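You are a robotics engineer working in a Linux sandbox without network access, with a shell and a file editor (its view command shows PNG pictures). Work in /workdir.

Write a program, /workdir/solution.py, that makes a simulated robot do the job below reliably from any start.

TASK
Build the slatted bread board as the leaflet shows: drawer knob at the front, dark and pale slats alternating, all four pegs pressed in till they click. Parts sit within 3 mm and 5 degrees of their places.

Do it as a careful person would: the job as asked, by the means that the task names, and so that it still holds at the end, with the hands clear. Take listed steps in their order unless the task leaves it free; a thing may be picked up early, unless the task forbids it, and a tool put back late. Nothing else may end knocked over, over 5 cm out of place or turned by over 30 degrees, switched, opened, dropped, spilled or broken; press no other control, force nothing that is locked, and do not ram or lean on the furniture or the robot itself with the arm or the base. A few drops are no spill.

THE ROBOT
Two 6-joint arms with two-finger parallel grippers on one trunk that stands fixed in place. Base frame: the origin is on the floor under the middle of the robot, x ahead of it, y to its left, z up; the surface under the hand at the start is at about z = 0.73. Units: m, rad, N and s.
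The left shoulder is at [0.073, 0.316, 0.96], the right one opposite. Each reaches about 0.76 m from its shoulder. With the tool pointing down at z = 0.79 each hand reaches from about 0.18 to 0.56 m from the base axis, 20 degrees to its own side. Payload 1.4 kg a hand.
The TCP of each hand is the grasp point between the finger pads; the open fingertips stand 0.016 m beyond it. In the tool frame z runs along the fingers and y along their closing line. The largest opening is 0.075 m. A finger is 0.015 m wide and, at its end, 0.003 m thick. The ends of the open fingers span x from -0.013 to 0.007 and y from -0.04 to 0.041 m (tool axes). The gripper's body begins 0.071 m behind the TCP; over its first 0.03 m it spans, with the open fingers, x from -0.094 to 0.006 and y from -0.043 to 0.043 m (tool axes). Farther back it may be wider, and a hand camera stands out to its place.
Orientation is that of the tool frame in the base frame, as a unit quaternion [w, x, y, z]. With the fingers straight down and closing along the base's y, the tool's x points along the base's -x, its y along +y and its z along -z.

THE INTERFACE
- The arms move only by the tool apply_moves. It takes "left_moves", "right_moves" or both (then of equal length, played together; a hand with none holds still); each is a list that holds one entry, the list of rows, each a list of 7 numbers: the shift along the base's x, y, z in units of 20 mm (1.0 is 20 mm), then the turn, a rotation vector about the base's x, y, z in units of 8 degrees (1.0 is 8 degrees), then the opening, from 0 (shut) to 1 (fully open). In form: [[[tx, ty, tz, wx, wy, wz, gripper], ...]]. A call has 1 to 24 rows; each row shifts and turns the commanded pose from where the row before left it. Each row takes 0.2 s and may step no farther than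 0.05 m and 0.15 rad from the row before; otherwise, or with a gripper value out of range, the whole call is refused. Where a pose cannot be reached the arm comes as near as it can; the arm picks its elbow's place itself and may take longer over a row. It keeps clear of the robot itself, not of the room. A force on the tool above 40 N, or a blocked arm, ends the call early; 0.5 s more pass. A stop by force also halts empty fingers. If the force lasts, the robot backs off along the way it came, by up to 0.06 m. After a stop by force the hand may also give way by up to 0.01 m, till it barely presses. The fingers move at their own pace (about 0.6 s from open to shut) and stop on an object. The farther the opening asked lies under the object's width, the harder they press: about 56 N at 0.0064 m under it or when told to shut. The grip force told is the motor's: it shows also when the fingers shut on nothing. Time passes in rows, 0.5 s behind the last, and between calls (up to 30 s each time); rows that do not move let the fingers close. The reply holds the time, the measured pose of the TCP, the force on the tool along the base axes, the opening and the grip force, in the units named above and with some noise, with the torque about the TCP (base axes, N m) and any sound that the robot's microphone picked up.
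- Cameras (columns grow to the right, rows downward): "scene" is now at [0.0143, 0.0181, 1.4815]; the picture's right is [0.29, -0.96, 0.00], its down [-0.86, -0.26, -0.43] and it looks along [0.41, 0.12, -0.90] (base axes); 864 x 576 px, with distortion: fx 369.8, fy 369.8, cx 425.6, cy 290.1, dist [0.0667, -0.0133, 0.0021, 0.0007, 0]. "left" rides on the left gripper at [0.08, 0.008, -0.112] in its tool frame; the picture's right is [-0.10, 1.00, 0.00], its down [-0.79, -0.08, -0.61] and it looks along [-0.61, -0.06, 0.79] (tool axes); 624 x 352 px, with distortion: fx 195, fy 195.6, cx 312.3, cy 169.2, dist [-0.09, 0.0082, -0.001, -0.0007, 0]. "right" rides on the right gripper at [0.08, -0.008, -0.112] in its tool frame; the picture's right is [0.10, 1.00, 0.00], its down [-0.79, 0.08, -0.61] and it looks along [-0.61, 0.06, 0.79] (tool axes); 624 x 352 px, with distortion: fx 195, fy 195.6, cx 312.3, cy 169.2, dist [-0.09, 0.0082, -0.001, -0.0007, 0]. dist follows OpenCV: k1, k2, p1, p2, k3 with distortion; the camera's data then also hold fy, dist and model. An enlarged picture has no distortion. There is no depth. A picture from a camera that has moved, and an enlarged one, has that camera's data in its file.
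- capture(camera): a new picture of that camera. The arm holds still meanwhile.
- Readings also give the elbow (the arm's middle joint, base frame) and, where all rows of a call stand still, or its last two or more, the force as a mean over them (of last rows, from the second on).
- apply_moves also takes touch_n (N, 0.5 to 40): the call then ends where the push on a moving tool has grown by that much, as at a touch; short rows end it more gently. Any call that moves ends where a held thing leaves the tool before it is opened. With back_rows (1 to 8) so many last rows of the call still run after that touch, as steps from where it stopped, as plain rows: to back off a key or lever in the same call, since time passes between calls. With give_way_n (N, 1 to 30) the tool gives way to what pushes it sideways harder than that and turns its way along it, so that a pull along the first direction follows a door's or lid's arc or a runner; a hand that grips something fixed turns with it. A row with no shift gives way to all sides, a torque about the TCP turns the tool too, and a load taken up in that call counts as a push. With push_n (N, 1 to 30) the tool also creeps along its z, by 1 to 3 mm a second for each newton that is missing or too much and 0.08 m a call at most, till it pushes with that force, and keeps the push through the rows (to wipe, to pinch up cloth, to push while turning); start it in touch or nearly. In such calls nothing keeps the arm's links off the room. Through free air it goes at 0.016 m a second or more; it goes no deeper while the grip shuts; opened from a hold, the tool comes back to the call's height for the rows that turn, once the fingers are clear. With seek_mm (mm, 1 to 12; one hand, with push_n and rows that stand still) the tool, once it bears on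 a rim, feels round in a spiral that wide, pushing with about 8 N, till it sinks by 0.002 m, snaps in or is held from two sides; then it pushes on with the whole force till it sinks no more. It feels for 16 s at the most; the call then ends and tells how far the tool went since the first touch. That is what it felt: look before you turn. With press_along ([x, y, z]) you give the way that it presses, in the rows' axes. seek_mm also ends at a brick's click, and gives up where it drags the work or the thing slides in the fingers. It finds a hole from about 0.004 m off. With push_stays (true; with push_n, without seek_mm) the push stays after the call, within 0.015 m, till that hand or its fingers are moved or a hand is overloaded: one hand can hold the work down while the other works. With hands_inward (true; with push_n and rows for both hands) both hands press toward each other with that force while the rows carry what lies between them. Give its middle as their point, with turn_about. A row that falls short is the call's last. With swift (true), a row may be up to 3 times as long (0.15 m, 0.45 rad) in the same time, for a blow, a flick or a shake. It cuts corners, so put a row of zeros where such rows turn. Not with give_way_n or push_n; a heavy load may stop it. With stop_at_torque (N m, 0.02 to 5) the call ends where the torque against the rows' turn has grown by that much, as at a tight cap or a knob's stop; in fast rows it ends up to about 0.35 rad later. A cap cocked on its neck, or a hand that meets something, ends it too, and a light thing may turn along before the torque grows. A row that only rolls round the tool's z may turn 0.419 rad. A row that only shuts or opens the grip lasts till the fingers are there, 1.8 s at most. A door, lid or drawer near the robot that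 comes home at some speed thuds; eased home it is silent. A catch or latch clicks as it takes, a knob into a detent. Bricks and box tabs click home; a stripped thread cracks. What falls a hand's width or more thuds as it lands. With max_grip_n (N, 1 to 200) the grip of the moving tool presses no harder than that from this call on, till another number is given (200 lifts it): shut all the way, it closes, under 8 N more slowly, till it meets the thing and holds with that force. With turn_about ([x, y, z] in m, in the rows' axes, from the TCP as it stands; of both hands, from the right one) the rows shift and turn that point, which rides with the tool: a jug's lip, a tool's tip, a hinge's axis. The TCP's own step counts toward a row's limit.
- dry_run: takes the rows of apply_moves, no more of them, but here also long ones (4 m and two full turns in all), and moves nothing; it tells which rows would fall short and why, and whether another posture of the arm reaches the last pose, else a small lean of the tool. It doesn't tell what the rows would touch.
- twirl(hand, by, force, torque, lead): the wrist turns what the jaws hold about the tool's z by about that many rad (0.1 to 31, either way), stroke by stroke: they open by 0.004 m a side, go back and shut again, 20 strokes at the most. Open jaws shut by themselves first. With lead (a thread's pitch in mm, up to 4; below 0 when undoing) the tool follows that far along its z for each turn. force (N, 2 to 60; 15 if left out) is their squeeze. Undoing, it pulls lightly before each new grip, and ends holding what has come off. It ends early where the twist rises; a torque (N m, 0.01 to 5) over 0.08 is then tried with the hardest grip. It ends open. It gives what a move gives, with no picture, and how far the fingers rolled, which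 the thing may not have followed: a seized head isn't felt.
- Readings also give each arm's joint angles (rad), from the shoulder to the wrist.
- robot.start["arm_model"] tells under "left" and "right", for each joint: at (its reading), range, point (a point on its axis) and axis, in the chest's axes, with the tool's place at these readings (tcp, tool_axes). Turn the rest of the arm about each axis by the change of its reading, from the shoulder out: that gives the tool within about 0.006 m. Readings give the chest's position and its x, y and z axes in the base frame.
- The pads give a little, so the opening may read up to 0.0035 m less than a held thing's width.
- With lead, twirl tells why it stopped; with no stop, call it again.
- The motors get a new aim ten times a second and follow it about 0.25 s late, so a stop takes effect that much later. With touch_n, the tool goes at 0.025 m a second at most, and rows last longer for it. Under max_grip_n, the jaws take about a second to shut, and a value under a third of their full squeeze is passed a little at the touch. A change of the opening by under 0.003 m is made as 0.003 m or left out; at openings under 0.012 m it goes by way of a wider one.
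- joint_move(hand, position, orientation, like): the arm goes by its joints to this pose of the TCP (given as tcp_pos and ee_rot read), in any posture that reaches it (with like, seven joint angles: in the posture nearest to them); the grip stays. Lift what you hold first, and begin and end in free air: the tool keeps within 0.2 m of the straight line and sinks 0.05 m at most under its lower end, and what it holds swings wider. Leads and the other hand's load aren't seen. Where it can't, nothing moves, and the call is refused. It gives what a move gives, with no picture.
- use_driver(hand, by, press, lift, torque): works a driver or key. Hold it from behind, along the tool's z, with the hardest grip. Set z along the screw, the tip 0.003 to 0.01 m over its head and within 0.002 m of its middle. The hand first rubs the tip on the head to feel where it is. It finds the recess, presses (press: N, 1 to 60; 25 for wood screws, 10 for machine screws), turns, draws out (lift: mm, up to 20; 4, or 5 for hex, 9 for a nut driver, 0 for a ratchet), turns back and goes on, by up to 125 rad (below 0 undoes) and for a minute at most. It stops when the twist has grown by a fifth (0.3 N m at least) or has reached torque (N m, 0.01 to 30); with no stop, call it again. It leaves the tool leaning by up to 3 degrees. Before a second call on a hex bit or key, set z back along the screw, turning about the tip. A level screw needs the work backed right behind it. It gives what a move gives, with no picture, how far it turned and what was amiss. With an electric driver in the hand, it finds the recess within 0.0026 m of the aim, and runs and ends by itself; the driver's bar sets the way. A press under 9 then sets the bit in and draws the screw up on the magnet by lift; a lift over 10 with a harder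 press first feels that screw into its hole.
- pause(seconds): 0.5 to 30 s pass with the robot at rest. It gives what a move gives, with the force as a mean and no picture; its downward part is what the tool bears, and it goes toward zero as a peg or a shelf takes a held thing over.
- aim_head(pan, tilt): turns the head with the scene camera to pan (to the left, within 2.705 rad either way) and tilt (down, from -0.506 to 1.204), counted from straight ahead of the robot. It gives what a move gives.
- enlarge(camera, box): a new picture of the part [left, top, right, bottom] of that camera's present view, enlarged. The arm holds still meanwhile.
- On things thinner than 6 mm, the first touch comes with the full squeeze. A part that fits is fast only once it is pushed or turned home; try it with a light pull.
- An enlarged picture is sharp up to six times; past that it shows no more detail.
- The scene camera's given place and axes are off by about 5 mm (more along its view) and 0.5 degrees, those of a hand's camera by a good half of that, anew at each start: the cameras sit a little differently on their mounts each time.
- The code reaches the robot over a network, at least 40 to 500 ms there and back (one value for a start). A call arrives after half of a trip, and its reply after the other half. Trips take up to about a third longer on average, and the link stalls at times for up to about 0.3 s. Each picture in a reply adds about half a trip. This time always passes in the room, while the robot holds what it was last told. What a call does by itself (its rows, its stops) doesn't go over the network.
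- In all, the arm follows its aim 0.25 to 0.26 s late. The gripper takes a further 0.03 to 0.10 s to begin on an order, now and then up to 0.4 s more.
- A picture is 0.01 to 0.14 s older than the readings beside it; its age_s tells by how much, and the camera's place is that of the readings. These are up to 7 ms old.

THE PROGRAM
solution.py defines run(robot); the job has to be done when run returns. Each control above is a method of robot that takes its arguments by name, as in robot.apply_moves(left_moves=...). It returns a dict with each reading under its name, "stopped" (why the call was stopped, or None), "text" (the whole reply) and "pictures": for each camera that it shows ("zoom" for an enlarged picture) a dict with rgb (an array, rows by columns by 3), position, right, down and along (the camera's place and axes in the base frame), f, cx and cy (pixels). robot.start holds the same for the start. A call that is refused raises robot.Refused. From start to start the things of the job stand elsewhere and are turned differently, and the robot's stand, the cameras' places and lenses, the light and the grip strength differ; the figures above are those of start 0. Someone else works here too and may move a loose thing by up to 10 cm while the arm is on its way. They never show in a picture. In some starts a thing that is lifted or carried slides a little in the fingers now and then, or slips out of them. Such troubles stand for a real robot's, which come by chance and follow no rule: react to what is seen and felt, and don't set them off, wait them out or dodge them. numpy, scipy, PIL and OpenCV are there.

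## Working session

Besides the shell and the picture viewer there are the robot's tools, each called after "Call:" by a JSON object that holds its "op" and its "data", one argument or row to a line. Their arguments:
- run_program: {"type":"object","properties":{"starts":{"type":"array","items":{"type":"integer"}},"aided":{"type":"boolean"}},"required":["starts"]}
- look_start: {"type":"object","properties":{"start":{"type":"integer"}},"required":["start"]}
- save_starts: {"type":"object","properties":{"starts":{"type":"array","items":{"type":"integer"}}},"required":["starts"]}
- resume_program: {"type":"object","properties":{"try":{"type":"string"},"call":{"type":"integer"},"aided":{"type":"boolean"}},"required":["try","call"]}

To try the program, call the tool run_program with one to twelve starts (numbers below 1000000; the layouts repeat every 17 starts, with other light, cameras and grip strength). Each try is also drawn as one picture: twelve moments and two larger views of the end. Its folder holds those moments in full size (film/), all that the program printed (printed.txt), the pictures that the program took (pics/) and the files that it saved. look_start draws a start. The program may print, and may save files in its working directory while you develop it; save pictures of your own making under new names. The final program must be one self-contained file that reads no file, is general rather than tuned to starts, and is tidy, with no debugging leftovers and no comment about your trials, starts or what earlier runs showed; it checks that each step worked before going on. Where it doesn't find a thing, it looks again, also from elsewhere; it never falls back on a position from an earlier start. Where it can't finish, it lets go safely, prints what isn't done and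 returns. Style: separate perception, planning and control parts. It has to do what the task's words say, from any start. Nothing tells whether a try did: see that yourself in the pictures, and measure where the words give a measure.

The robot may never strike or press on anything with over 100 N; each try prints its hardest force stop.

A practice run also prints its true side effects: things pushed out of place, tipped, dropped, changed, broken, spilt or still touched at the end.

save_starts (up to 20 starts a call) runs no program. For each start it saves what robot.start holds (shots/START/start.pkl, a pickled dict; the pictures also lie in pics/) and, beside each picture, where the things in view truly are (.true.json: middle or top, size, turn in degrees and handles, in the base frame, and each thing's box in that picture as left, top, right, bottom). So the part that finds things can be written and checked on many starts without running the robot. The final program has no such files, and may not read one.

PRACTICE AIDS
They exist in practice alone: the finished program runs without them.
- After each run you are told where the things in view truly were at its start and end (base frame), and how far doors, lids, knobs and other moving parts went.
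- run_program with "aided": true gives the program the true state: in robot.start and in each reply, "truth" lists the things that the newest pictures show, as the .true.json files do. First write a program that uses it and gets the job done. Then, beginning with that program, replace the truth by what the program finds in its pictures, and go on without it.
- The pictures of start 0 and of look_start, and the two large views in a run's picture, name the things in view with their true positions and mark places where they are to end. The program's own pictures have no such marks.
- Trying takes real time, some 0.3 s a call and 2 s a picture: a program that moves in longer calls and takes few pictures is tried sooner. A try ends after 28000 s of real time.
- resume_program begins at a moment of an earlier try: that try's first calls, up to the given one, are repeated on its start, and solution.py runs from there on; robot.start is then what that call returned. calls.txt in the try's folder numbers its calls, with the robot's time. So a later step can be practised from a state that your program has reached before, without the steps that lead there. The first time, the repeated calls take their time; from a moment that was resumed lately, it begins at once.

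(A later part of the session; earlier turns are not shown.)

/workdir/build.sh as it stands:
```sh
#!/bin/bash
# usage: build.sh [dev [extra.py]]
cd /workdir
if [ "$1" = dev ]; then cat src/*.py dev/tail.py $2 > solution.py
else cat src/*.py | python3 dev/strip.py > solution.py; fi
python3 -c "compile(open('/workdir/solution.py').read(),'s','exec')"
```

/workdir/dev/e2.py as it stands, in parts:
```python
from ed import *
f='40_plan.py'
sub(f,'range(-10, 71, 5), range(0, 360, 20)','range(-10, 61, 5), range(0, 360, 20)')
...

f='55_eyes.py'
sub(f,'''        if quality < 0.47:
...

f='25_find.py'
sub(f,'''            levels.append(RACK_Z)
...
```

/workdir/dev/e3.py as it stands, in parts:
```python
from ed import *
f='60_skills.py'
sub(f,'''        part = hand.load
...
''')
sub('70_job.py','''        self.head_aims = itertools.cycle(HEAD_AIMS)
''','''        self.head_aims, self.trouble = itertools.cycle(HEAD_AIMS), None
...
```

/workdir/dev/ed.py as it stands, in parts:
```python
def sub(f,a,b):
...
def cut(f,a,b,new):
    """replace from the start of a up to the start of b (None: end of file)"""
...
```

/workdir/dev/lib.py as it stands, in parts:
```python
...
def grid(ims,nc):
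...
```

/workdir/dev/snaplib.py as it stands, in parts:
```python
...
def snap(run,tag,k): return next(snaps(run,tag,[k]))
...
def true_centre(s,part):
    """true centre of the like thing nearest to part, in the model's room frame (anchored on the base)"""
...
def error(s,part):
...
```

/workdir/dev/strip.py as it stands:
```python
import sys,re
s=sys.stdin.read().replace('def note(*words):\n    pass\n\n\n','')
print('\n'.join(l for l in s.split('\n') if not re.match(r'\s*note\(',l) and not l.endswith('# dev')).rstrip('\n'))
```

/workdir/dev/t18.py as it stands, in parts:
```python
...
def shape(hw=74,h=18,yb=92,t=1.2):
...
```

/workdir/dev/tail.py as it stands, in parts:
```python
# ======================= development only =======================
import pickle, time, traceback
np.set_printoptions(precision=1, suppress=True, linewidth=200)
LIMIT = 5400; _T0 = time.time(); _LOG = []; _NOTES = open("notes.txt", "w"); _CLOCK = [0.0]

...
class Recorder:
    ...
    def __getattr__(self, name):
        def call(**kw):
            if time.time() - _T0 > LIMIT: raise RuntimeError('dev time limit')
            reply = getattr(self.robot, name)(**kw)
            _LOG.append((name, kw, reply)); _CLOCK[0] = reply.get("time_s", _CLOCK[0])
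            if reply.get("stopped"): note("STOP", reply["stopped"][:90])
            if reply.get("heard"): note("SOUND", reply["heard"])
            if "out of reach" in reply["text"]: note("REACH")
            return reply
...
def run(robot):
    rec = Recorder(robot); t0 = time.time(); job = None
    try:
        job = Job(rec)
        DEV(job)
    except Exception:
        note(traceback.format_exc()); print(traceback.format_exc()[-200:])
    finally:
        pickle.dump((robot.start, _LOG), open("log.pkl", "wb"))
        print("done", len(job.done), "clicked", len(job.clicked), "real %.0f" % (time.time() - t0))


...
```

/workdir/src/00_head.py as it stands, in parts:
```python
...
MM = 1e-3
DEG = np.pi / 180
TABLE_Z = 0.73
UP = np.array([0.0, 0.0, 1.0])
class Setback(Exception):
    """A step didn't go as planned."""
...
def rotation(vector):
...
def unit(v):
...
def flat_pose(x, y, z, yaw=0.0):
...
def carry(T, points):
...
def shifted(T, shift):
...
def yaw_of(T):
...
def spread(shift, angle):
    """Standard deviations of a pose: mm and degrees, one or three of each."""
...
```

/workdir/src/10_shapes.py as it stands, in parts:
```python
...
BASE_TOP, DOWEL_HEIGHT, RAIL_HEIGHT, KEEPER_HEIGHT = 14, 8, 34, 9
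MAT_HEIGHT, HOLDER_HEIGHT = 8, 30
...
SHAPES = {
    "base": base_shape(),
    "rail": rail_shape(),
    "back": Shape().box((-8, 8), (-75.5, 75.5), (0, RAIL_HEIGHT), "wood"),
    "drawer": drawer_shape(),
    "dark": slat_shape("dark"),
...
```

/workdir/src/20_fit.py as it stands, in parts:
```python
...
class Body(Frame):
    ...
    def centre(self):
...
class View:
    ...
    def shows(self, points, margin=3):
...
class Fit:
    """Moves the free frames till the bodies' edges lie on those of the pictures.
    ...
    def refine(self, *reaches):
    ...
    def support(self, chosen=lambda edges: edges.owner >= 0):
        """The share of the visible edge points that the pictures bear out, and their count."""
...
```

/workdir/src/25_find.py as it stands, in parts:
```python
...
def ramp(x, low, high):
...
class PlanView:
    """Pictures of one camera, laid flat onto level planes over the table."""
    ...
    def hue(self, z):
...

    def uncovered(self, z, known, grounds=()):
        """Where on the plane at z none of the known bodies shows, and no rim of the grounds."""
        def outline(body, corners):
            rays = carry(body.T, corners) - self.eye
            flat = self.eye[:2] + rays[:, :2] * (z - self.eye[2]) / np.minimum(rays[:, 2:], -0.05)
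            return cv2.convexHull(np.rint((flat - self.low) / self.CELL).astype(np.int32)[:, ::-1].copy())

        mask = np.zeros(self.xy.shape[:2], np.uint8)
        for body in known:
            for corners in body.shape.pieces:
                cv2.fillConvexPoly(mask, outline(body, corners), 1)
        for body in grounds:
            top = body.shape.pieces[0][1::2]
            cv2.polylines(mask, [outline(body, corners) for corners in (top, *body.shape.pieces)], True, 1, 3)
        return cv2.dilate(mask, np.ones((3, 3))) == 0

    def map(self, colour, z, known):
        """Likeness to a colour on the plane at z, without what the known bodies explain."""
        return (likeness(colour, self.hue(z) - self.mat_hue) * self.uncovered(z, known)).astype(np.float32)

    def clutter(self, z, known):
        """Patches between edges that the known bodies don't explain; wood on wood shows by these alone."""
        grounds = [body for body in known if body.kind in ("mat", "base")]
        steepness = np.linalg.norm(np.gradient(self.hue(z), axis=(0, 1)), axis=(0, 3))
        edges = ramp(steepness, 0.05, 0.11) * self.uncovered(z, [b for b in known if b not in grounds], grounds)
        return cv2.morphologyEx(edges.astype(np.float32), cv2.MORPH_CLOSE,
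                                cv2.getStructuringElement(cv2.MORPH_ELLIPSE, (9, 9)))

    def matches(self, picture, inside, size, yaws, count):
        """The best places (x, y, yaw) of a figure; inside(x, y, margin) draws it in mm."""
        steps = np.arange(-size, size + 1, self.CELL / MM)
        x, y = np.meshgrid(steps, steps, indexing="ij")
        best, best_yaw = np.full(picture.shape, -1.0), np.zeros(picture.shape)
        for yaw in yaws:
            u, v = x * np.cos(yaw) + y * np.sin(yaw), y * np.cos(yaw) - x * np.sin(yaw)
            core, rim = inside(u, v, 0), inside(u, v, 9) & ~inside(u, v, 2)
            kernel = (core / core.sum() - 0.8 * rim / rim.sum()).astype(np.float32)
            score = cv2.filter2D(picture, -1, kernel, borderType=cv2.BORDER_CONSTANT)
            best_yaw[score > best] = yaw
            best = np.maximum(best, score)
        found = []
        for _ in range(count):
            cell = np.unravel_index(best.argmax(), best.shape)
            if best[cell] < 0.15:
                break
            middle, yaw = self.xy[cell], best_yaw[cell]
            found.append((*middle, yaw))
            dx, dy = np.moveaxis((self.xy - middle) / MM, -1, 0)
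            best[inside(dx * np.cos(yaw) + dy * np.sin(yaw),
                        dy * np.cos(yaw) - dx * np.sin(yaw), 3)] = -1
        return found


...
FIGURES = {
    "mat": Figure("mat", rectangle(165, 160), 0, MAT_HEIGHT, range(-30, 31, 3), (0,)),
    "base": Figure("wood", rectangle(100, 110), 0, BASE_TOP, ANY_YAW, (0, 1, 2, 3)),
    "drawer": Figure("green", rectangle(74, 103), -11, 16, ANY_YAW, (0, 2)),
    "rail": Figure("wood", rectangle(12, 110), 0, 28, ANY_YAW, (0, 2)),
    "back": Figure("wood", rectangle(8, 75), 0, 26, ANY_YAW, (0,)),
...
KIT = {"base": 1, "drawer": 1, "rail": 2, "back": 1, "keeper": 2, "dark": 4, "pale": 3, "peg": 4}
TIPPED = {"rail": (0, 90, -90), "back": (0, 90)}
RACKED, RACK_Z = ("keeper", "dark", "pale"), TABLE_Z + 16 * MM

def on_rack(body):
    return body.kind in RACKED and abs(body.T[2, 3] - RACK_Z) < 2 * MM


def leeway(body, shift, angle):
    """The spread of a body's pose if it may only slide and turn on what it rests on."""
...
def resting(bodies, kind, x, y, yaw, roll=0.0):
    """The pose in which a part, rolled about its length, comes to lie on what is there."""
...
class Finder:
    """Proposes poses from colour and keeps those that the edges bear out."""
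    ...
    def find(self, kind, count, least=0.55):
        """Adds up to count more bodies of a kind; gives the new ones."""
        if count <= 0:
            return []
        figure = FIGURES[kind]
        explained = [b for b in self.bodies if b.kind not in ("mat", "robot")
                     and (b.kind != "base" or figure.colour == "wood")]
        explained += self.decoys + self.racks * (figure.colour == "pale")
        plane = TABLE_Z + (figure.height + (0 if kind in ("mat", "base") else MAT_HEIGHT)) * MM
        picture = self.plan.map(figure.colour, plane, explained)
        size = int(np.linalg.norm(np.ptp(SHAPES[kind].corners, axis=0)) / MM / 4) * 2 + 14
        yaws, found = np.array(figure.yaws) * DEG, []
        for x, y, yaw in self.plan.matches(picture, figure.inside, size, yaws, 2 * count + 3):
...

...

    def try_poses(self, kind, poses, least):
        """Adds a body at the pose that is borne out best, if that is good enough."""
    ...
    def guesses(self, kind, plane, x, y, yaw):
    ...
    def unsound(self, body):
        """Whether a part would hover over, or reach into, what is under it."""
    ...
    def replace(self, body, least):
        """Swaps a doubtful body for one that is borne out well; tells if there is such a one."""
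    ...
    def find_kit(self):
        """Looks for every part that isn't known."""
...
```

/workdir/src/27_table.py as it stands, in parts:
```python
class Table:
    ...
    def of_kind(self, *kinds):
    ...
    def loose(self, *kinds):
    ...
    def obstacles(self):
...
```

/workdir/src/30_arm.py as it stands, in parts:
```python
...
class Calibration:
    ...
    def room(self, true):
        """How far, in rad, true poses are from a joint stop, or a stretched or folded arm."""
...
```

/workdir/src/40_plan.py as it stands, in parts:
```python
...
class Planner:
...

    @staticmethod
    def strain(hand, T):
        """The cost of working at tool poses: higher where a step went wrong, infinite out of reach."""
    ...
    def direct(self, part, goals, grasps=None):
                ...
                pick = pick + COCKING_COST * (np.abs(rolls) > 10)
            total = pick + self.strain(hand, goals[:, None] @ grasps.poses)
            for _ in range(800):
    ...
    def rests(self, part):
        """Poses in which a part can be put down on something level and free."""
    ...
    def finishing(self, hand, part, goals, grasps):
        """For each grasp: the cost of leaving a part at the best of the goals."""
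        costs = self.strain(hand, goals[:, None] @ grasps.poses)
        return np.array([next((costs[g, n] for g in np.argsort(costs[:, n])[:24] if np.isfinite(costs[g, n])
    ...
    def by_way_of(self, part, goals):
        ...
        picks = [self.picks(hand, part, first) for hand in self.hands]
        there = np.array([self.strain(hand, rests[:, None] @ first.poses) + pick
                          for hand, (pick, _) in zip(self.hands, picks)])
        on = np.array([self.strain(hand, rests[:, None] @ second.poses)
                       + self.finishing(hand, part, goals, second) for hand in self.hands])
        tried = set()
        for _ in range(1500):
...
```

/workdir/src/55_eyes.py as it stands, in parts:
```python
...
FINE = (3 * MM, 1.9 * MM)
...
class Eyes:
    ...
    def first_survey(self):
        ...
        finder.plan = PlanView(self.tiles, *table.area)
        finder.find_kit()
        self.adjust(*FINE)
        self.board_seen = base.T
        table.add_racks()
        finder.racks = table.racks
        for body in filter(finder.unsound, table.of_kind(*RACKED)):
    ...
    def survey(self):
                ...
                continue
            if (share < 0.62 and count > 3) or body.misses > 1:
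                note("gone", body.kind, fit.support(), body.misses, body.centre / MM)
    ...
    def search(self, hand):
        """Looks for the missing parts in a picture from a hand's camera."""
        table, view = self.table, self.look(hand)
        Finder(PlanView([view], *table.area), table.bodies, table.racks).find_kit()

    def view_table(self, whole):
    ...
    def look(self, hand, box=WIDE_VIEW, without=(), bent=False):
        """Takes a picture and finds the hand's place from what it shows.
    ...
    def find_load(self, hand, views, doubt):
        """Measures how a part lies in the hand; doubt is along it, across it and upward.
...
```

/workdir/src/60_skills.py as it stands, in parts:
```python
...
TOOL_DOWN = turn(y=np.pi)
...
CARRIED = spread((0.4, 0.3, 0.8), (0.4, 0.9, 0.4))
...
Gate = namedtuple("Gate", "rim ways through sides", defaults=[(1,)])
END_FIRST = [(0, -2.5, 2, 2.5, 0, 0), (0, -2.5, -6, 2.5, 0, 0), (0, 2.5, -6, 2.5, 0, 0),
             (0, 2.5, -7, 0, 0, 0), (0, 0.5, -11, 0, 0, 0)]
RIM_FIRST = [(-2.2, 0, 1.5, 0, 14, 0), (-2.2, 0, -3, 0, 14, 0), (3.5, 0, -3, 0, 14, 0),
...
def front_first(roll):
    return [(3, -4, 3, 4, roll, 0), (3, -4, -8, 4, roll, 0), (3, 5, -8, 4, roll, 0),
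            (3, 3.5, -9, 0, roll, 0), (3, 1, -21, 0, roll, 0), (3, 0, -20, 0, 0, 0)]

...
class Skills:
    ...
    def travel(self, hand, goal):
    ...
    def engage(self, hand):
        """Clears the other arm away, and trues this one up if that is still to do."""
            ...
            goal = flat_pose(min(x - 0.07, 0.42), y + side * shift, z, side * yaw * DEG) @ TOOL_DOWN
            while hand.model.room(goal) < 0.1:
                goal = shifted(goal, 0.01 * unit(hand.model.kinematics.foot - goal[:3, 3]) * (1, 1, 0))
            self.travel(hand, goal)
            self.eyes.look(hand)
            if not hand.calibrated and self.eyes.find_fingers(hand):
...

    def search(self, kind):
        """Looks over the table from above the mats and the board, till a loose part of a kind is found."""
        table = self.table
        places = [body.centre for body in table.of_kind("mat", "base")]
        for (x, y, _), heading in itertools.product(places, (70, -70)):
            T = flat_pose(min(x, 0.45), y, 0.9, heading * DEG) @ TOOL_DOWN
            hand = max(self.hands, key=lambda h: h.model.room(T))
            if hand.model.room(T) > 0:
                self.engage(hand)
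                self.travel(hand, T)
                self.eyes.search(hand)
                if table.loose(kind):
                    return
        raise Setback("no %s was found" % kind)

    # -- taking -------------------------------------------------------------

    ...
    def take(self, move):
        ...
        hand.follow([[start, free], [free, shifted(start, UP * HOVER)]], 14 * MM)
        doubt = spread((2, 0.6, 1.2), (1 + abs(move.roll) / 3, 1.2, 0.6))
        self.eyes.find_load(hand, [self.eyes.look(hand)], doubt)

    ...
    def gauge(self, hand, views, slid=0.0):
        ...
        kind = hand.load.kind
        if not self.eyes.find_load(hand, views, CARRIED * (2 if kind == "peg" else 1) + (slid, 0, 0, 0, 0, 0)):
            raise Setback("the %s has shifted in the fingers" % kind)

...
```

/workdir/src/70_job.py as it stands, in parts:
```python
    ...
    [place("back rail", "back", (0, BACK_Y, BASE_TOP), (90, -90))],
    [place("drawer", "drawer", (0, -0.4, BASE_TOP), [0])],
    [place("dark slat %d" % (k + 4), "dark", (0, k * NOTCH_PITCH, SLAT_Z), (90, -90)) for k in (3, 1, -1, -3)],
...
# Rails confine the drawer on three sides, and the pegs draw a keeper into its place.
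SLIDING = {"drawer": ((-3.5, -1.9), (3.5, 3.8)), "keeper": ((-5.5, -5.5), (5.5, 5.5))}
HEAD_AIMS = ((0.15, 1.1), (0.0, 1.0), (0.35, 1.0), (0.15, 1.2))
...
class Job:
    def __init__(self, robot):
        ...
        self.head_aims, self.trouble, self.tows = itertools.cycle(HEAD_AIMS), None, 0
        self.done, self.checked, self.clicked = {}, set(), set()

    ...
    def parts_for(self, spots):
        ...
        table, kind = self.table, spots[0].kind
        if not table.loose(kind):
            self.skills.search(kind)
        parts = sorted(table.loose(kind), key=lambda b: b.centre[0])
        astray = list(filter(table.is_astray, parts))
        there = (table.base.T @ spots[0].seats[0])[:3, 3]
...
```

```bash
cd /workdir/dev && cat ed.py && cat > _e.py <<'EOF'
from ed import *
# 1 memory
t=open('tail.py').read()
t=t.replace('_LOG = []; _NOTES','_LOG = []; _STREAM = open("log.stream", "wb"); _NOTES')
t=t.replace('_LOG.append((name, kw, reply)); ','_LOG.append(0); pickle.dump((name, kw, reply), _STREAM); _STREAM.flush(); ')
t=t.replace('''        pickle.dump((robot.start, _LOG), open("log.pkl", "wb"))\n''','')
t=t.replace('''    rec = Recorder(robot); t0''','''    pickle.dump(robot.start, _STREAM); rec = Recorder(robot); t0''')
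t=t.replace('''"real %.0f" % (time.time() - t0))''','''"real %.0f" % (time.time() - t0), "MB", resource.getrusage(resource.RUSAGE_SELF).ru_maxrss // 1024)''')
t=t.replace('import pickle, time, traceback','import pickle, resource, time, traceback')
open('tail.py','w').write(t)
open('unstream.py','w').write('''import sys,glob,os,pickle
for f in sorted(glob.glob('/workdir/runs/%s*/log.stream'%sys.argv[1])):
    L=[]; h=open(f,'rb')
    try:
        while True: L.append(pickle.load(h))
    except Exception: pass
    pickle.dump((L[0],L[1:]),open(f.replace('.stream','.pkl'),'wb')); os.remove(f); print(f,len(L))
''')
sub('40_plan.py','''        there = np.array([self.strain(hand, rests[:, None] @ first.poses) + pick
                          for hand, (pick, _) in zip(self.hands, picks)])
        on = np.array([self.strain(hand, rests[:, None] @ second.poses)
                       + self.finishing(hand, part, goals, second) for hand in self.hands])
''','''        there = np.array([self.strains(hand, rests, first) + pick for hand, (pick, _) in zip(self.hands, picks)])
        on = np.array([self.strains(hand, rests, second) + self.finishing(hand, part, goals, second)
                       for hand in self.hands])
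''')
sub('40_plan.py','''    @staticmethod
    def rolled(''','''    def strains(self, hand, places, grasps):
        """The strain for each of a part's places with each grasp."""
        return np.vstack([self.strain(hand, places[k:k + 50, None] @ grasps.poses)
                          for k in range(0, len(places), 50)])

    @staticmethod
    def rolled(''')
sub('40_plan.py','total = pick + self.strain(hand, goals[:, None] @ grasps.poses)','total = pick + self.strains(hand, goals, grasps)')
sub('40_plan.py','costs = self.strain(hand, goals[:, None] @ grasps.poses)','costs = self.strains(hand, goals, grasps)')
sub('60_skills.py','''            while hand.model.room(goal) < 0.1:
                goal = shifted(goal, 0.01 * unit(hand.model.kinematics.foot - goal[:3, 3]) * (1, 1, 0))
            self.travel(hand, goal)
''','''            inward = unit((hand.model.kinematics.foot - goal[:3, 3]) * (1, 1, 0))
            goals = [shifted(goal, inward * way) for way in np.arange(0, 0.2, 0.01)]
            self.travel(hand, max(goals, key=lambda T: min(hand.model.room(T), 0.1)))
''')
# 4 slipped parts
sub('55_eyes.py','if (share < 0.62 and count > 3) or body.misses > 1:','if (share < 0.62 and count > 3) or body.misses > 1 or finder.unsound(body):')
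# 5 back rail
sub('60_skills.py','''END_FIRST = [(0, -2.5, 2, 2.5, 0, 0), (0, -2.5, -6, 2.5, 0, 0), (0, 2.5, -6, 2.5, 0, 0),
             (0, 2.5, -7, 0, 0, 0), (0, 0.5, -11, 0, 0, 0)]''','''END_FIRST = [(0, -3, 2, 3, 0, 0), (0, -3, -6, 3, 0, 0), (0, 5, -6, 3, 0, 0), (0, 5, -7, 0, 0, 0),
             (0, 1.5, -11, 0, 0, 0)]''')
EOF
python3 _e.py; cat tail.py | head -30; cat ../tmp/snap105.txt
```

```text
def sub(f,a,b):
    f='/workdir/src/'+f; s=open(f).read(); assert s.count(a)==1,(f,a,s.count(a)); open(f,'w').write(s.replace(a,b))
def cut(f,a,b,new):
    """replace from the start of a up to the start of b (None: end of file)"""
    f='/workdir/src/'+f; s=open(f).read(); assert s.count(a)==1,(f,a,s.count(a)); i=s.index(a); j=len(s) if b is None else s.index(b,i+1)
    open(f,'w').write(s[:i]+new+s[j:])


# ======================= development only =======================
import pickle, resource, time, traceback
np.set_printoptions(precision=1, suppress=True, linewidth=200)
LIMIT = 5400; _T0 = time.time(); _LOG = []; _STREAM = open("log.stream", "wb"); _NOTES = open("notes.txt", "w"); _CLOCK = [0.0]


def note(*words):
    text = " ".join("%.2f" % w if isinstance(w, float) else str(np.array(w).ravel()) if isinstance(w, (np.ndarray, list, tuple)) else str(w) for w in words)
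    _NOTES.write("%d %.0f %s\n" % (len(_LOG), _CLOCK[0], text)); _NOTES.flush()


class Recorder:
    def __init__(self, robot):
        self.robot, self.start, self.Refused = robot, robot.start, robot.Refused

    def __getattr__(self, name):
        def call(**kw):
            if time.time() - _T0 > LIMIT: raise RuntimeError('dev time limit')
            reply = getattr(self.robot, name)(**kw)
            _LOG.append(0); pickle.dump((name, kw, reply), _STREAM); _STREAM.flush(); _CLOCK[0] = reply.get("time_s", _CLOCK[0])
            if reply.get("stopped"): note("STOP", reply["stopped"][:90])
            if reply.get("heard"): note("SOUND", reply["heard"])
            if "out of reach" in reply["text"]: note("REACH")
            return reply
        return call


def run(robot):
016_start105 497 733 733
```

```bash
cd /workdir/dev && time python3 t102.py
```

```text
016_start105 42 (array([ 0.44, -0.02,  0.76]), {'name': 'notched rail', 'centre': [0.424, -0.021, 0.761], 'size': [0.024, 0.22, 0.034], 'yaw': 131.0, 'tilt': 0, 'foot_top_z': [0.744, 0.778]}) [[ 231.83  255.7     0.  ]
 [ 229.83  471.7     0.  ]
 [ 231.83  -76.3     0.  ]
 [ 233.83 -226.3     0.  ]]
016_start105 103 (array([0.38, 0.02, 0.76]), {'name': 'notched rail', 'centre': [0.368, 0.021, 0.755], 'size': [0.024, 0.22, 0.034], 'yaw': 168.0, 'tilt': 18, 'foot_top_z': [0.73, 0.781]}) [[231.83 199.7    0.  ]
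 [229.83 471.7    0.  ]
 [231.83 -72.3    0.  ]
 [231.83 317.7    0.  ]]
015_start74 124 (array([0.47, 0.23, 0.76]), {'name': 'back rail', 'centre': [0.47, 0.243, 0.755], 'size': [0.151, 0.016, 0.034], 'yaw': -7.0, 'tilt': 0, 'foot_top_z': [0.738, 0.772]}) [[ 689.17  339.52    3.  ]
 [ 691.17  259.52    3.  ]
 [ 227.17  497.52    0.  ]
 [ 305.17 -564.48   90.  ]]
real	0m4.628s
user	0m3.796s
sys	0m0.513s
```

View /workdir/tmp/a.png

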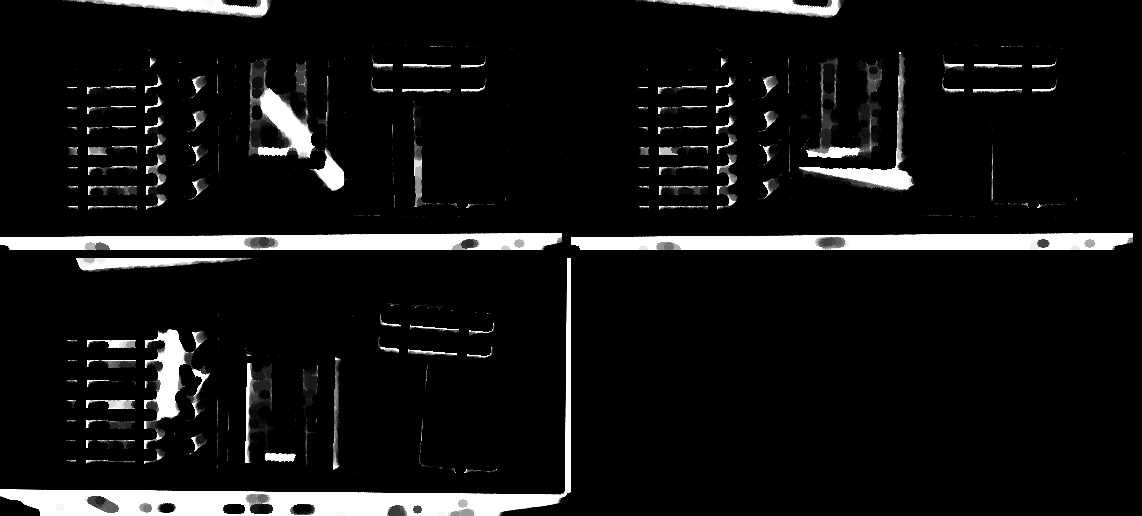

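```bash
cd /workdir/dev && cat > _e.py <<'EOF'
from ed import *
cut('25_find.py','    def uncovered(self','    def map(self','''    def outline(self, z, corners):
        """The cells round what some points cover of the plane at z."""
        rays = corners - self.eye
        flat = self.eye[:2] + rays[:, :2] * (z - self.eye[2]) / np.minimum(rays[:, 2:], -0.05)
        return cv2.convexHull(np.rint((flat - self.low) / self.CELL).astype(np.int32)[:, ::-1].copy())

    def uncovered(self, z, known):
        """Where on the plane at z none of the known bodies shows."""
        mask = np.zeros(self.xy.shape[:2], np.uint8)
        for body in known:
            for corners in body.shape.pieces:
                cv2.fillConvexPoly(mask, self.outline(z, carry(body.T, corners)), 1)
        return cv2.dilate(mask, np.ones((3, 3))) == 0

''')
cut('25_find.py','    def clutter(self','    def matches(self','''    def clutter(self, z, known):
        """Patches between edges that the known bodies don't explain; wood on wood shows by these alone."""
        grounds = [body for body in known if body.kind in ("mat", "base")]
        within = np.zeros(self.xy.shape[:2], np.uint8)
        cv2.fillConvexPoly(within, self.outline(z, np.vstack([body.corners for body in grounds])), 1)
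        within = cv2.dilate(within, np.ones((21, 21)))
        for body in grounds:
            pieces = [body.shape.pieces[0][1::2], *body.shape.pieces]
            cv2.polylines(within, [self.outline(z, carry(body.T, piece)) for piece in pieces], True, 0, 5)
        steepness = np.linalg.norm(np.gradient(self.hue(z), axis=(0, 1)), axis=(0, 3))
        edges = ramp(steepness, 0.05, 0.11) * within * self.uncovered(z, [b for b in known if b not in grounds])
        return cv2.morphologyEx(edges.astype(np.float32), cv2.MORPH_CLOSE,
                                cv2.getStructuringElement(cv2.MORPH_ELLIPSE, (9, 9)))

''')
cut('25_find.py','''        plane = TABLE_Z + (figure.height + (0 if kind''','''    def try_poses(self''','''        plane, found = plane_of(kind), []
        for x, y, yaw in self.matches(kind, self.plan.map(figure.colour, plane, explained), 2 * count + 3):
            found += self.try_poses(kind, self.guesses(kind, plane, x, y, yaw), least)
            if len(found) == count:
                break
        return found

    def matches(self, kind, picture, count):
        size = int(np.linalg.norm(np.ptp(SHAPES[kind].corners, axis=0)) / MM / 4) * 2 + 14
        return self.plan.matches(picture, FIGURES[kind].inside, size, np.array(FIGURES[kind].yaws) * DEG, count)

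    def find_by_outline(self, kind):
        """Looks for a bar that doesn't stand out by its colour."""
        picture = self.plan.clutter(plane_of(kind), self.bodies + self.racks + self.decoys)
        for x, y, yaw in self.matches(kind, picture, 2):
            found = self.find_about(kind, x, y, yaw + np.array(FIGURES[kind].quarters) * np.pi / 2, 0.66)
            if found:
                return found
        return []

    def find_near(self, lost, least=0.6):
        """Looks round the place where a part was last known to be."""
        if lost.kind == "peg":
            return []
        return self.find_about(lost.kind, *lost.centre[:2], [yaw_of(lost.T)], least, [lost.T])

    def find_about(self, kind, x, y, yaws, least, more=()):
        """Tries a part at a place in all ways that it can lie, then a step to each side."""
        under = self.bodies + self.racks
        for step in (0, 1):
            poses = list(more)
            for yaw, across, along, swing in itertools.product(yaws, *[range(-step, step + 1)] * 3):
                xy = (x, y) + rotation(UP * yaw)[:2, :2] @ (across * 16 * MM, along * 16 * MM)
                poses += [resting(under, kind, *xy, yaw + swing * 8 * DEG, roll * DEG)
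                          for roll in TIPPED.get(kind, (0,))]
            found = self.try_poses(kind, poses, least + 0.12 * (1 - step))
            if found:
                return found
        return []

''')
sub('25_find.py','''def on_rack(body):''','''def plane_of(kind):
    """The height at which a thing's figure shows if it lies as it is laid out."""
    return TABLE_Z + (FIGURES[kind].height + (0 if kind in ("mat", "base") else MAT_HEIGHT)) * MM


def on_rack(body):''')
EOF
python3 _e.py; cat > t102.py <<'EOF'
from snaplib import *
ims=[]
for run,k,kind in (('016_start105',42,'rail'),('016_start105',103,'rail'),('015_start74',124,'back')):
    s=snap(run,'survey',k); t=s.table
    lost=[b for b in t.loose(kind)]
    lost=min(lost,key=lambda b:Fit(s.tiles,t.bodies,{b:leeway(b,2,1)},[b]).refine(4*MM,*FINE).support()[0]); t.bodies.remove(lost)
    plan=PlanView(s.tiles,*t.area); F=Finder(plan,t.bodies,t.racks)
    c=plan.clutter(plane_of(kind),t.obstacles())
    m=F.matches(kind,c,4); print(run,k,true_centre(s,lost),np.array(m)/(MM,MM,DEG))
    t0=time.time(); f=F.find_by_outline(kind); print('time',time.time()-t0)
    for b in f: print(b.centre,yaw_of(b.T)/DEG,error(s,b),Fit(s.tiles,t.bodies,{b:leeway(b,.2,.1)},[b]).refine(*FINE).support())
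    ims.append(cv2.cvtColor((c[::-1,::-1]*255).astype(np.uint8),cv2.COLOR_GRAY2BGR))
cv2.imwrite('../tmp/a.png',grid(ims,2))
EOF
python3 t102.py
```

```text
016_start105 42 (array([ 0.44, -0.02,  0.76]), {'name': 'notched rail', 'centre': [0.424, -0.021, 0.761], 'size': [0.024, 0.22, 0.034], 'yaw': 131.0, 'tilt': 0, 'foot_top_z': [0.744, 0.778]}) [[421.83 -20.3  132.  ]
 [451.83 -18.3  132.  ]
 [417.83   1.7    3.  ]
 [387.83 -10.3  156.  ]]
time 27.617815256118774
[ 0.44 -0.02  0.76] 131.11194638193064 [-0.36  0.74  0.09  0.  ] (np.float64(0.7272727272727273), 440)
016_start105 103 (array([0.38, 0.02, 0.76]), {'name': 'notched rail', 'centre': [0.368, 0.021, 0.755], 'size': [0.024, 0.22, 0.034], 'yaw': 168.0, 'tilt': 18, 'foot_top_z': [0.73, 0.781]}) [[367.83  11.7  174.  ]
 [411.83  85.7    3.  ]
 [343.83 -72.3  165.  ]
 [445.83 -74.3   93.  ]]
time 63.70873212814331
015_start74 124 (array([0.47, 0.23, 0.76]), {'name': 'back rail', 'centre': [0.47, 0.243, 0.755], 'size': [0.151, 0.016, 0.034], 'yaw': -7.0, 'tilt': 0, 'foot_top_z': [0.738, 0.772]}) [[455.17 223.52  84.  ]
 [483.17 239.52  81.  ]
 [537.17 281.52   9.  ]
 [415.17  73.52  87.  ]]
time 1.0360629558563232
[0.47 0.23 0.76] 83.23017919506759 [-0.39 -0.91  1.49  0.89] (np.float64(1.0), 182)
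```

```bash
cd /workdir/dev && cat > _e.py <<'EOF'
from ed import *
sub('55_eyes.py','''        finder.find_kit()
        for body, share in shares.items():
''','''        finder.find_kit()
        for kind in filter(finder.lacks, BARS):
            finder.find_by_outline(kind)
        for body, share in shares.items():
''')
sub('25_find.py','''TIPPED = {"rail"''','''BARS = ("rail", "back", "keeper", "dark", "pale")
TIPPED = {"rail"''')
sub('55_eyes.py','''        table, view = self.table, self.look(hand)
        Finder(PlanView([view], *table.area), table.bodies, table.racks).find_kit()
''','''        table, view, known = self.table, self.look(hand), list(self.table.bodies)
        Finder(PlanView([view], *table.area), table.bodies, table.racks).find_kit()
        table.bodies[:] = [body for body in table.bodies if body in known or view.shows(body.probes).all()]
''')
cut('60_skills.py','    def search(self, kind):','    # -- taking','''    def search(self, kind):
        """Looks over the table from above the mats and the board, till one more part of a kind is found."""
        table, known = self.table, len(self.table.of_kind(kind))
        places = [body.centre for body in table.of_kind("mat", "base")]
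        for (x, y, _), heading in itertools.product(places, (70, -70)):
            T = flat_pose(min(x, 0.45), y, 0.9, heading * DEG) @ TOOL_DOWN
            hand = max(self.hands, key=lambda h: h.model.room(T))
            if hand.model.room(T) > 0 and len(table.of_kind(kind)) == known:
                self.engage(hand)
                self.travel(hand, T)
                self.eyes.search(hand)

''')
sub('70_job.py','''        if not table.loose(kind):
            self.skills.search(kind)
        parts = sorted(table.loose(kind), key=lambda b: b.centre[0])
''','''        if not table.loose(kind) or (len(table.of_kind(kind)) < KIT[kind] and kind not in self.sought):
            self.sought.add(kind)
            self.skills.search(kind)
        parts = sorted(table.loose(kind), key=lambda b: b.centre[0])
        if not parts:
            raise Setback("no %s was found" % kind)
''')
sub('70_job.py','''self.done, self.checked, self.clicked = {}, set(), set()''','''self.done, self.checked, self.clicked, self.sought = {}, set(), set(), set()''')
EOF
python3 _e.py; python3 t101.py 016 drawer | head -150; cat t100.py
```

```text
102 
   p20.00 .87(-1.7 0.1 r-0.2 p0.2 y-0.3) .66(0. 1.3 r1.1 p-0.4 y0.4) .71(0.7 2.3 r0.7 p1.1 y0.) <a -2 -25 81 y0 t7> <f -2 -22 49 y0 t2> .80(-0.5 0.2 r-0.5 p-0.3 y-0.2) .70(-0.2 -0.4 r-0.3 p0.5 y-0.2) <a -1 -20 33 y0 t1> <f -1 -20 33 y0 t1> .92(-0.4 0.1 r-0.3 p-1.1 y-0.2)
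103 
   p0.00 .74(-2.6 0.9 r0.4 p-0.3 y0.2) .67(-0.6 1.1 r0.7 p-0.5 y0.4) .70(0.5 -0.6 r0.3 p-1.1 y0.6) <a -4 -22 84 y-2 t6> <f -0 -19 54 y-2 t5> .59(-0.9 1.1 r-0.8 p0.9 y-0.3) .48(0.3 0.3 r-0.1 p0.5 y0.1) <a -0 -15 47 y-2 t8> <f -0 -15 47 y-2 t8> .31(1.1 0.2 r-0.3 p-6. y0.3) .34(2.9 0.5 r0.2 p0.9 y0.3) .84(-0. -0.1 r0. p-0.1 y0.) 
   p10.00 .87(0.5 -0. r0.1 p0.2 y0.2) .71(1.4 1.7 r0.7 p0.1 y-0.3) .62(0.5 0.7 r0.5 p-0.1 y-0.1) <a -0 -22 84 y-1 t7> <f -1 -20 48 y0 t1> .94(-0.7 0. r-0.3 p0.2 y-0.1) .55(-0.9 -0.2 r-0.1 p1.8 y-0.2) <a 2 -19 33 y0 t2> <f 2 -19 33 y0 t2> .91(-0.4 0. r-0.2 p-1.8 y0.1)
105 
   p5.00 .82(0.1 -0.3 r-0.2 p0.1 y-0.2) .79(-0.5 1.4 r0.8 p-0. y0.4) .81(0.2 0.3 r0.5 p0.1 y0.) <a -2 -24 83 y0 t7> <f -1 -21 50 y0 t1> .91(-0.3 0.3 r-0.4 p-0.2 y-0.1) .59(-0.9 0.1 r-0.4 p1.9 y-0.3) <a -0 -20 35 y1 t2> <f -0 -20 34 y1 t2> .96(0.2 0.1 r-0.1 p-2.2 y0.1)
108 
   p0.00 .76(-4.9 0.4 r0. p-0.5 y0.1) .56(-0.6 1. r0.8 p-0.7 y0.5) .53(0.3 -0.2 r0.1 p-1. y0.6) <a -7 -25 83 y-2 t6> <f -3 -23 55 y-1 t9> .82(-0.2 -0.1 r0. p-9.4 y-0.3) .70(4.5 -0.1 r0.1 p0.2 y-0.6) .57(-0.6 0.4 r0.2 p0.2 y-0.3) <a -5 -25 79 y0 t5> <f -3 -24 48 y0 t1> .88(0.6 0.2 r-0.1 p-0.4 y0.2) .44(0. 0.2 r-0. p-0.1 y-0.1) <a -2 -21 33 y0 t1> <f -2 -21 32 y0 t1> .97(0.8 0.2 r-0.1 p-0.3 y0.3)
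109 
   p15.00 .87(-0.2 -0.2 r0.1 p0.1 y-0.6) .58(-1.3 1.2 r0.5 p0.3 y0.3) .51(0.2 0.7 r0.5 p0.6 y-0.3) <a -3 -23 70 y0 t5> <f -1 -20 46 y0 t1> .95(0.3 -0. r-0.1 p-0.9 y0.1) .61(-0.3 0.1 r0.2 p0. y0.2) <a -2 -20 33 y0 t1> <f -2 -20 32 y0 t0> .96(-0.1 -0. r-0.1 p-0.4 y-0.)
110 
   p10.00 .84(1.9 -0.2 r-0.4 p0.4 y-0.3) .62(-1.3 1.7 r0.8 p-0.1 y0.4) .55(0.1 -0.5 r0.6 p-0.2 y0.) <a -3 -24 77 y-1 t5> <f -3 -23 49 y-1 t1> .99(0.4 0.5 r-0.5 p0. y0.1) .54(-0.2 0.8 r-0.2 p2.2 y-0.1) <a 0 -20 34 y0 t2> <f 0 -20 33 y0 t2> .98(-0.1 0.1 r-0.1 p-2.3 y0.1)
111 
   p5.00 .81(1. -0.2 r-0.4 p0.1 y-0.4) .63(-0.9 2.3 r1. p0.1 y0.3) .59(0.2 -0.4 r0.5 p-0.1 y-0.1) <a -2 -26 83 y0 t7> <f -2 -24 47 y0 t1> .92(-0.3 0.3 r-0.6 p-0. y0.3) .54(-0.6 0.3 r-0.3 p1.2 y0.) <a -1 -22 32 y0 t1> <f -0 -22 32 y0 t1> .98(0.5 0.2 r-0.1 p-1.3 y0.1)
114 
   p10.00 .87(-1. -0.5 r0.1 p0.1 y-0.3) .66(-0.4 1.5 r0.8 p-0.1 y0.) .65(0.7 -0. r0.6 p-0.1 y-0.1) <a -1 -22 84 y0 t7> <f -1 -18 49 y0 t1> .95(-0.3 0.4 r-0.5 p0.1 y-0.) .47(-0.1 0.2 r-0.1 p1.7 y-0.4) <a -0 -17 34 y0 t1> <f -0 -17 33 y0 t1> .99(0.3 0.4 r-0.3 p-1.4 y0.1)
115 
   p10.00 .81(-0.8 0.2 r0.3 p-0.3 y0.4) .81(-0.2 0. r0.1 p-0.1 y0.2) .73(0.4 0.1 r0.4 p-0.2 y-0.1) <a -4 -24 84 y-1 t6> <f -2 -23 47 y-1 t2> .95(2.5 0.4 r-0.3 p0.7 y-0.2) .38(0. 0.2 r-0.1 p0.2 y-0.1) <a -2 -20 33 y-1 t1> <f -2 -20 32 y-1 t1> .95(0.5 0.3 r-0.2 p0.2 y0.1)
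116 
   p15.00 .86(-0.9 0.4 r0. p-0.2 y-0.3) .68(0.8 1.4 r0.9 p-0.3 y0.2) .67(0.8 1.3 r0.5 p0.7 y-0.1) <a -4 -23 81 y0 t7> <f -2 -21 48 y-1 t2> .90(-0.9 0.3 r-0.7 p-0.4 y-0.1) .69(-0.9 -0.7 r-0.5 p1.2 y-0.1) <a -2 -18 33 y0 t1> <f -2 -18 32 y0 t1> .96(-0.7 -0. r-0.2 p-1.1 y0.1)
118 
   p15.00 .87(0.1 -0.1 r0. p0.3 y-0.5) .62(-0.3 0.6 r0.5 p-0.2 y0.4) .59(0.5 0.4 r0.7 p0.2 y-0.) <a -2 -24 83 y0 t6> <f -1 -22 48 y0 t1> .92(-1.2 0.1 r-0.6 p-0.3 y0.2) .54(-0.6 -0.2 r-0.2 p1.2 y-0.3) <a -0 -21 33 y1 t1> <f -0 -21 32 y1 t1> .96(-0.1 0.5 r-0.3 p-1.5 y0.1)
from mock import *
import lib
old=Skills.way_in
def way_in(self,hand,leg,attempt):
    part=hand.load
    if part.kind in('drawer',) and attempt==0 and leg.gate.rim:
        goal=leg.host.T@leg.seat; grasp=inverse(part.local); out=[]
        for a in (0,1):
            way=old(self,hand,leg,a)
            tools=goal@np.array([shifted(way[0],UP*HOLD_OFF),*way])@grasp
            room=hand.model.room(tools).min()
            out.append('roll %.1f room %.2f %s'%(rotvec(way[0])[0]/DEG,room,[int(self.planner.clear(T,hand.load_width,[part])) for T in tools]))
        print('   ',hand.side[0],'|',out[0],'|',out[1])
        if 'v' in os.environ.get('V',''):
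            way=old(self,hand,leg,0)
            for w in way: print(carry(leg.seat@w,np.array([(-74.5,-115.5,0),(74.5,-115.5,0),(-74.4,93,0),(74.4,93,0)])*MM).ravel()/MM)
    return old(self,hand,leg,attempt)
Skills.way_in=way_in
del STEPS[3:]
Job.build0=Job.build
Skills.press=lambda *a:True
for r in sys.argv[2:]: mock(r,float(sys.argv[1]),False)
```

```bash
cd /workdir/dev && cat > _e.py <<'EOF'
from ed import *
sub('60_skills.py','''    return [(3, -4, 3, 4, roll, 0), (3, -4, -8, 4, roll, 0), (3, 5, -8, 4, roll, 0),
            (3, 3.5, -9, 0, roll, 0), (3, 1, -21, 0, roll, 0), (3, 0, -20, 0, 0, 0)]''','''    return [(8, -6, 3, 6, roll, 0), (8, -6, -8, 6, roll, 0), (8, 7, -8, 6, roll, 0),
            (8, 6, -9, 0, roll, 0), (8, 2, -21, 0, roll, 0), (4, 0, -20, 0, 0, 0)]''')
sub('60_skills.py','''        doubt = spread((2, 0.6, 1.2), (1 + abs(move.roll) / 3, 1.2, 0.6))
''','''        along, pivot = (1, 2) if part.kind == "drawer" else (2, 1.2)
        doubt = spread((along, 0.6, 1.2), (1 + abs(move.roll) / 3, pivot, 0.6))
''')
sub('60_skills.py','''        if not self.eyes.find_load(hand, views, CARRIED * (2 if kind == "peg" else 1) + (slid, 0, 0, 0, 0, 0)):
''','''        doubt = CARRIED * (2 if kind in ("peg", "drawer") else 1) + (slid, 0, 0, 0, 0, 0)
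        if not self.eyes.find_load(hand, views, doubt):
''')
sub('70_job.py','(0, -0.4, BASE_TOP)','(0, 0.6, BASE_TOP)')
sub('70_job.py','((-3.5, -1.9), (3.5, 3.8))','((-3.5, -2.9), (3.5, 2.8))')
EOF
python3 _e.py; (python3 t100.py 0 012_start34 012_start36 012_start38 012_start39 012_start41 012_start43 012_start44 > ../tmp/o1.txt 2>&1 &  python3 t100.py 0 012_start45 012_start47 012_start50 010_start6 010_start8 010_start14 010_start15 011_start29 > ../tmp/o2.txt 2>&1; wait); cat ../tmp/o1.txt ../tmp/o2.txt | cut -c1-200
```

```text
    r | roll 2.5 room 0.06 [1, 1, 1, 1, 1, 1, 1] | roll 0.0 room 0.08 [1, 1, 1, 1, 1, 1, 1]
012_start34 True sim 188 calls 82 cpu 7
    r | roll 5.0 room 0.13 [1, 1, 1, 1, 1, 1, 1] | roll 2.5 room 0.15 [1, 1, 1, 1, 1, 1, 1]
012_start36 True sim 193 calls 82 cpu 7
    r | roll 0.0 room 0.05 [1, 1, 1, 1, 1, 1, 1] | roll 0.0 room 0.05 [1, 1, 1, 1, 1, 1, 1]
012_start38 True sim 171 calls 75 cpu 3
    r | roll 5.0 room 0.13 [1, 1, 1, 1, 1, 1, 1] | roll 2.5 room 0.15 [1, 1, 1, 1, 1, 1, 1]
012_start39 True sim 198 calls 85 cpu 5
    r | roll 2.5 room 0.05 [1, 1, 1, 1, 1, 1, 1] | roll 0.0 room 0.07 [1, 1, 1, 1, 1, 1, 1]
012_start41 True sim 194 calls 85 cpu 4
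    r | roll 5.0 room 0.08 [1, 1, 1, 1, 1, 1, 1] | roll 2.5 room 0.10 [1, 1, 1, 1, 1, 1, 1]
012_start43 True sim 171 calls 73 cpu 3
    r | roll 5.0 room 0.10 [1, 1, 1, 1, 1, 1, 1] | roll 2.5 room 0.12 [1, 1, 1, 1, 1, 1, 1]
012_start44 True sim 198 calls 85 cpu 5
    r | roll 5.0 room 0.21 [1, 1, 1, 1, 1, 1, 1] | roll 2.5 room 0.23 [1, 1, 1, 1, 1, 1, 1]
012_start45 True sim 219 calls 93 cpu 8
    r | roll 5.0 room 0.16 [1, 1, 1, 1, 1, 1, 1] | roll 2.5 room 0.17 [1, 1, 1, 1, 1, 1, 1]
012_start47 True sim 256 calls 108 cpu 8
    r | roll 2.5 room 0.06 [1, 1, 1, 1, 1, 1, 1] | roll 0.0 room 0.08 [1, 1, 1, 1, 1, 1, 1]
012_start50 True sim 168 calls 72 cpu 4
    r | roll 5.0 room 0.12 [1, 1, 1, 1, 1, 1, 1] | roll 2.5 room 0.14 [1, 1, 1, 1, 1, 1, 1]
010_start6 True sim 199 calls 85 cpu 5
    r | roll 5.0 room 0.09 [1, 1, 1, 1, 1, 1, 1] | roll 2.5 room 0.11 [1, 1, 1, 1, 1, 1, 1]
010_start8 True sim 166 calls 71 cpu 4
    r | roll 5.0 room 0.08 [1, 1, 1, 1, 1, 1, 1] | roll 2.5 room 0.10 [1, 1, 1, 1, 1, 1, 1]
010_start14 True sim 190 calls 82 cpu 6
    r | roll 5.0 room 0.14 [1, 1, 1, 1, 1, 1, 1] | roll 2.5 room 0.16 [1, 1, 1, 1, 1, 1, 1]
010_start15 True sim 193 calls 83 cpu 5
    r | roll 5.0 room 0.08 [1, 1, 1, 1, 1, 1, 1] | roll 2.5 room 0.10 [1, 1, 1, 1, 1, 1, 1]
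011_start29 True sim 190 calls 82 cpu 6
```

```bash
cd /workdir/dev && V=v python3 t100.py 0 012_start36 | cut -c1-200; cat t94.py; time python3 t94.py 0.15 012_start36 012_start41 | tail -30
```

```text
    r | roll 5.0 room 0.13 [1, 1, 1, 1, 1, 1, 1] | roll 2.5 room 0.15 [1, 1, 1, 1, 1, 1, 1]
[ -79.55 -122.96   67.83   68.63 -122.96   52.26  -77.55   84.75   85.89   70.43   84.75   70.34]
[ -79.55 -122.96   56.83   68.63 -122.96   41.26  -77.55   84.75   74.89   70.43   84.75   59.34]
[ -66.55 -122.96   56.83   81.63 -122.96   41.26  -64.55   84.75   74.89   83.43   84.75   59.34]
[ -68.5  -122.96   40.26   80.5  -122.96   40.26  -68.4    84.75   58.44   80.4    84.75   58.44]
[ -72.5  -122.96   28.26   76.5  -122.96   28.26  -72.4    84.75   46.44   76.4    84.75   46.44]
[ -74.5 -118.9   28.    74.5 -118.9   28.   -74.4   89.6   28.    74.4   89.6   28. ]
012_start36 True sim 193 calls 82 cpu 5
from mock import *
import lib
old=Skills.way_in
def way_in(self,hand,leg,attempt):
    part=hand.load
    if part.kind in('dark','pale') and attempt==0:
        goal=leg.host.T@leg.seat; grasp=inverse(part.local); out=[]
        for a in (0,1):
            way=old(self,hand,leg,a)
            room=hand.model.room(goal@np.array([shifted(way[0],UP*HOLD_OFF),*way])@grasp).min()
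            out.append('%+.1f %.2f %s'%((goal@way[0]@grasp)[0,2],room,'' if self.planner.clear(goal@way[len(way)//3]@grasp,hand.load_width,[part]) else 'HIT'))
        print('   ',hand.side[0],int(leg.seat[1,3]*1e3),'|',out[0],'|',out[1] if out[1]!=out[0] else '',end=';')
    return old(self,hand,leg,attempt)
Skills.way_in=way_in
for r in sys.argv[2:]: mock(r,float(sys.argv[1]),False)
    l 78 | +0.5 0.16  | +0.3 0.16 ;    l 26 | +0.5 0.20  | +0.3 0.20 ;    l -26 | +0.5 0.20  | +0.3 0.25 ;    l -78 | -0.5 0.15  | -0.3 0.21 ;    l 52 | +0.5 0.18  | +0.3 0.18 ;    l 0 | +0.5 0.23  | +0.3 0.23 ;    l -52 | +0.5 0.13  | -0.5 0.08 ;012_start36 True sim 830 calls 343 cpu 26
    l 78 | +0.5 0.22  | +0.3 0.22 ;    l 26 | +0.5 0.30  | +0.3 0.30 ;    l -26 | -0.5 0.15  | +0.5 0.37 ;    l -78 | -0.5 0.27  | +0.5 0.28 ;    l 52 | +0.5 0.26  | +0.3 0.26 ;    l 0 | +0.5 0.34  | -0.5 0.06 ;    l -52 | -0.5 0.19  | +0.5 0.32 ;012_start41 True sim 828 calls 337 cpu 29
real	1m14.539s
user	1m14.209s
sys	0m0.472s
```

```bash
cd /workdir && ./build.sh dev && rm -rf bak/src_017 && cp -r src bak/src_017 && ps aux | grep -c "python.*dev"
```

```text
1
```

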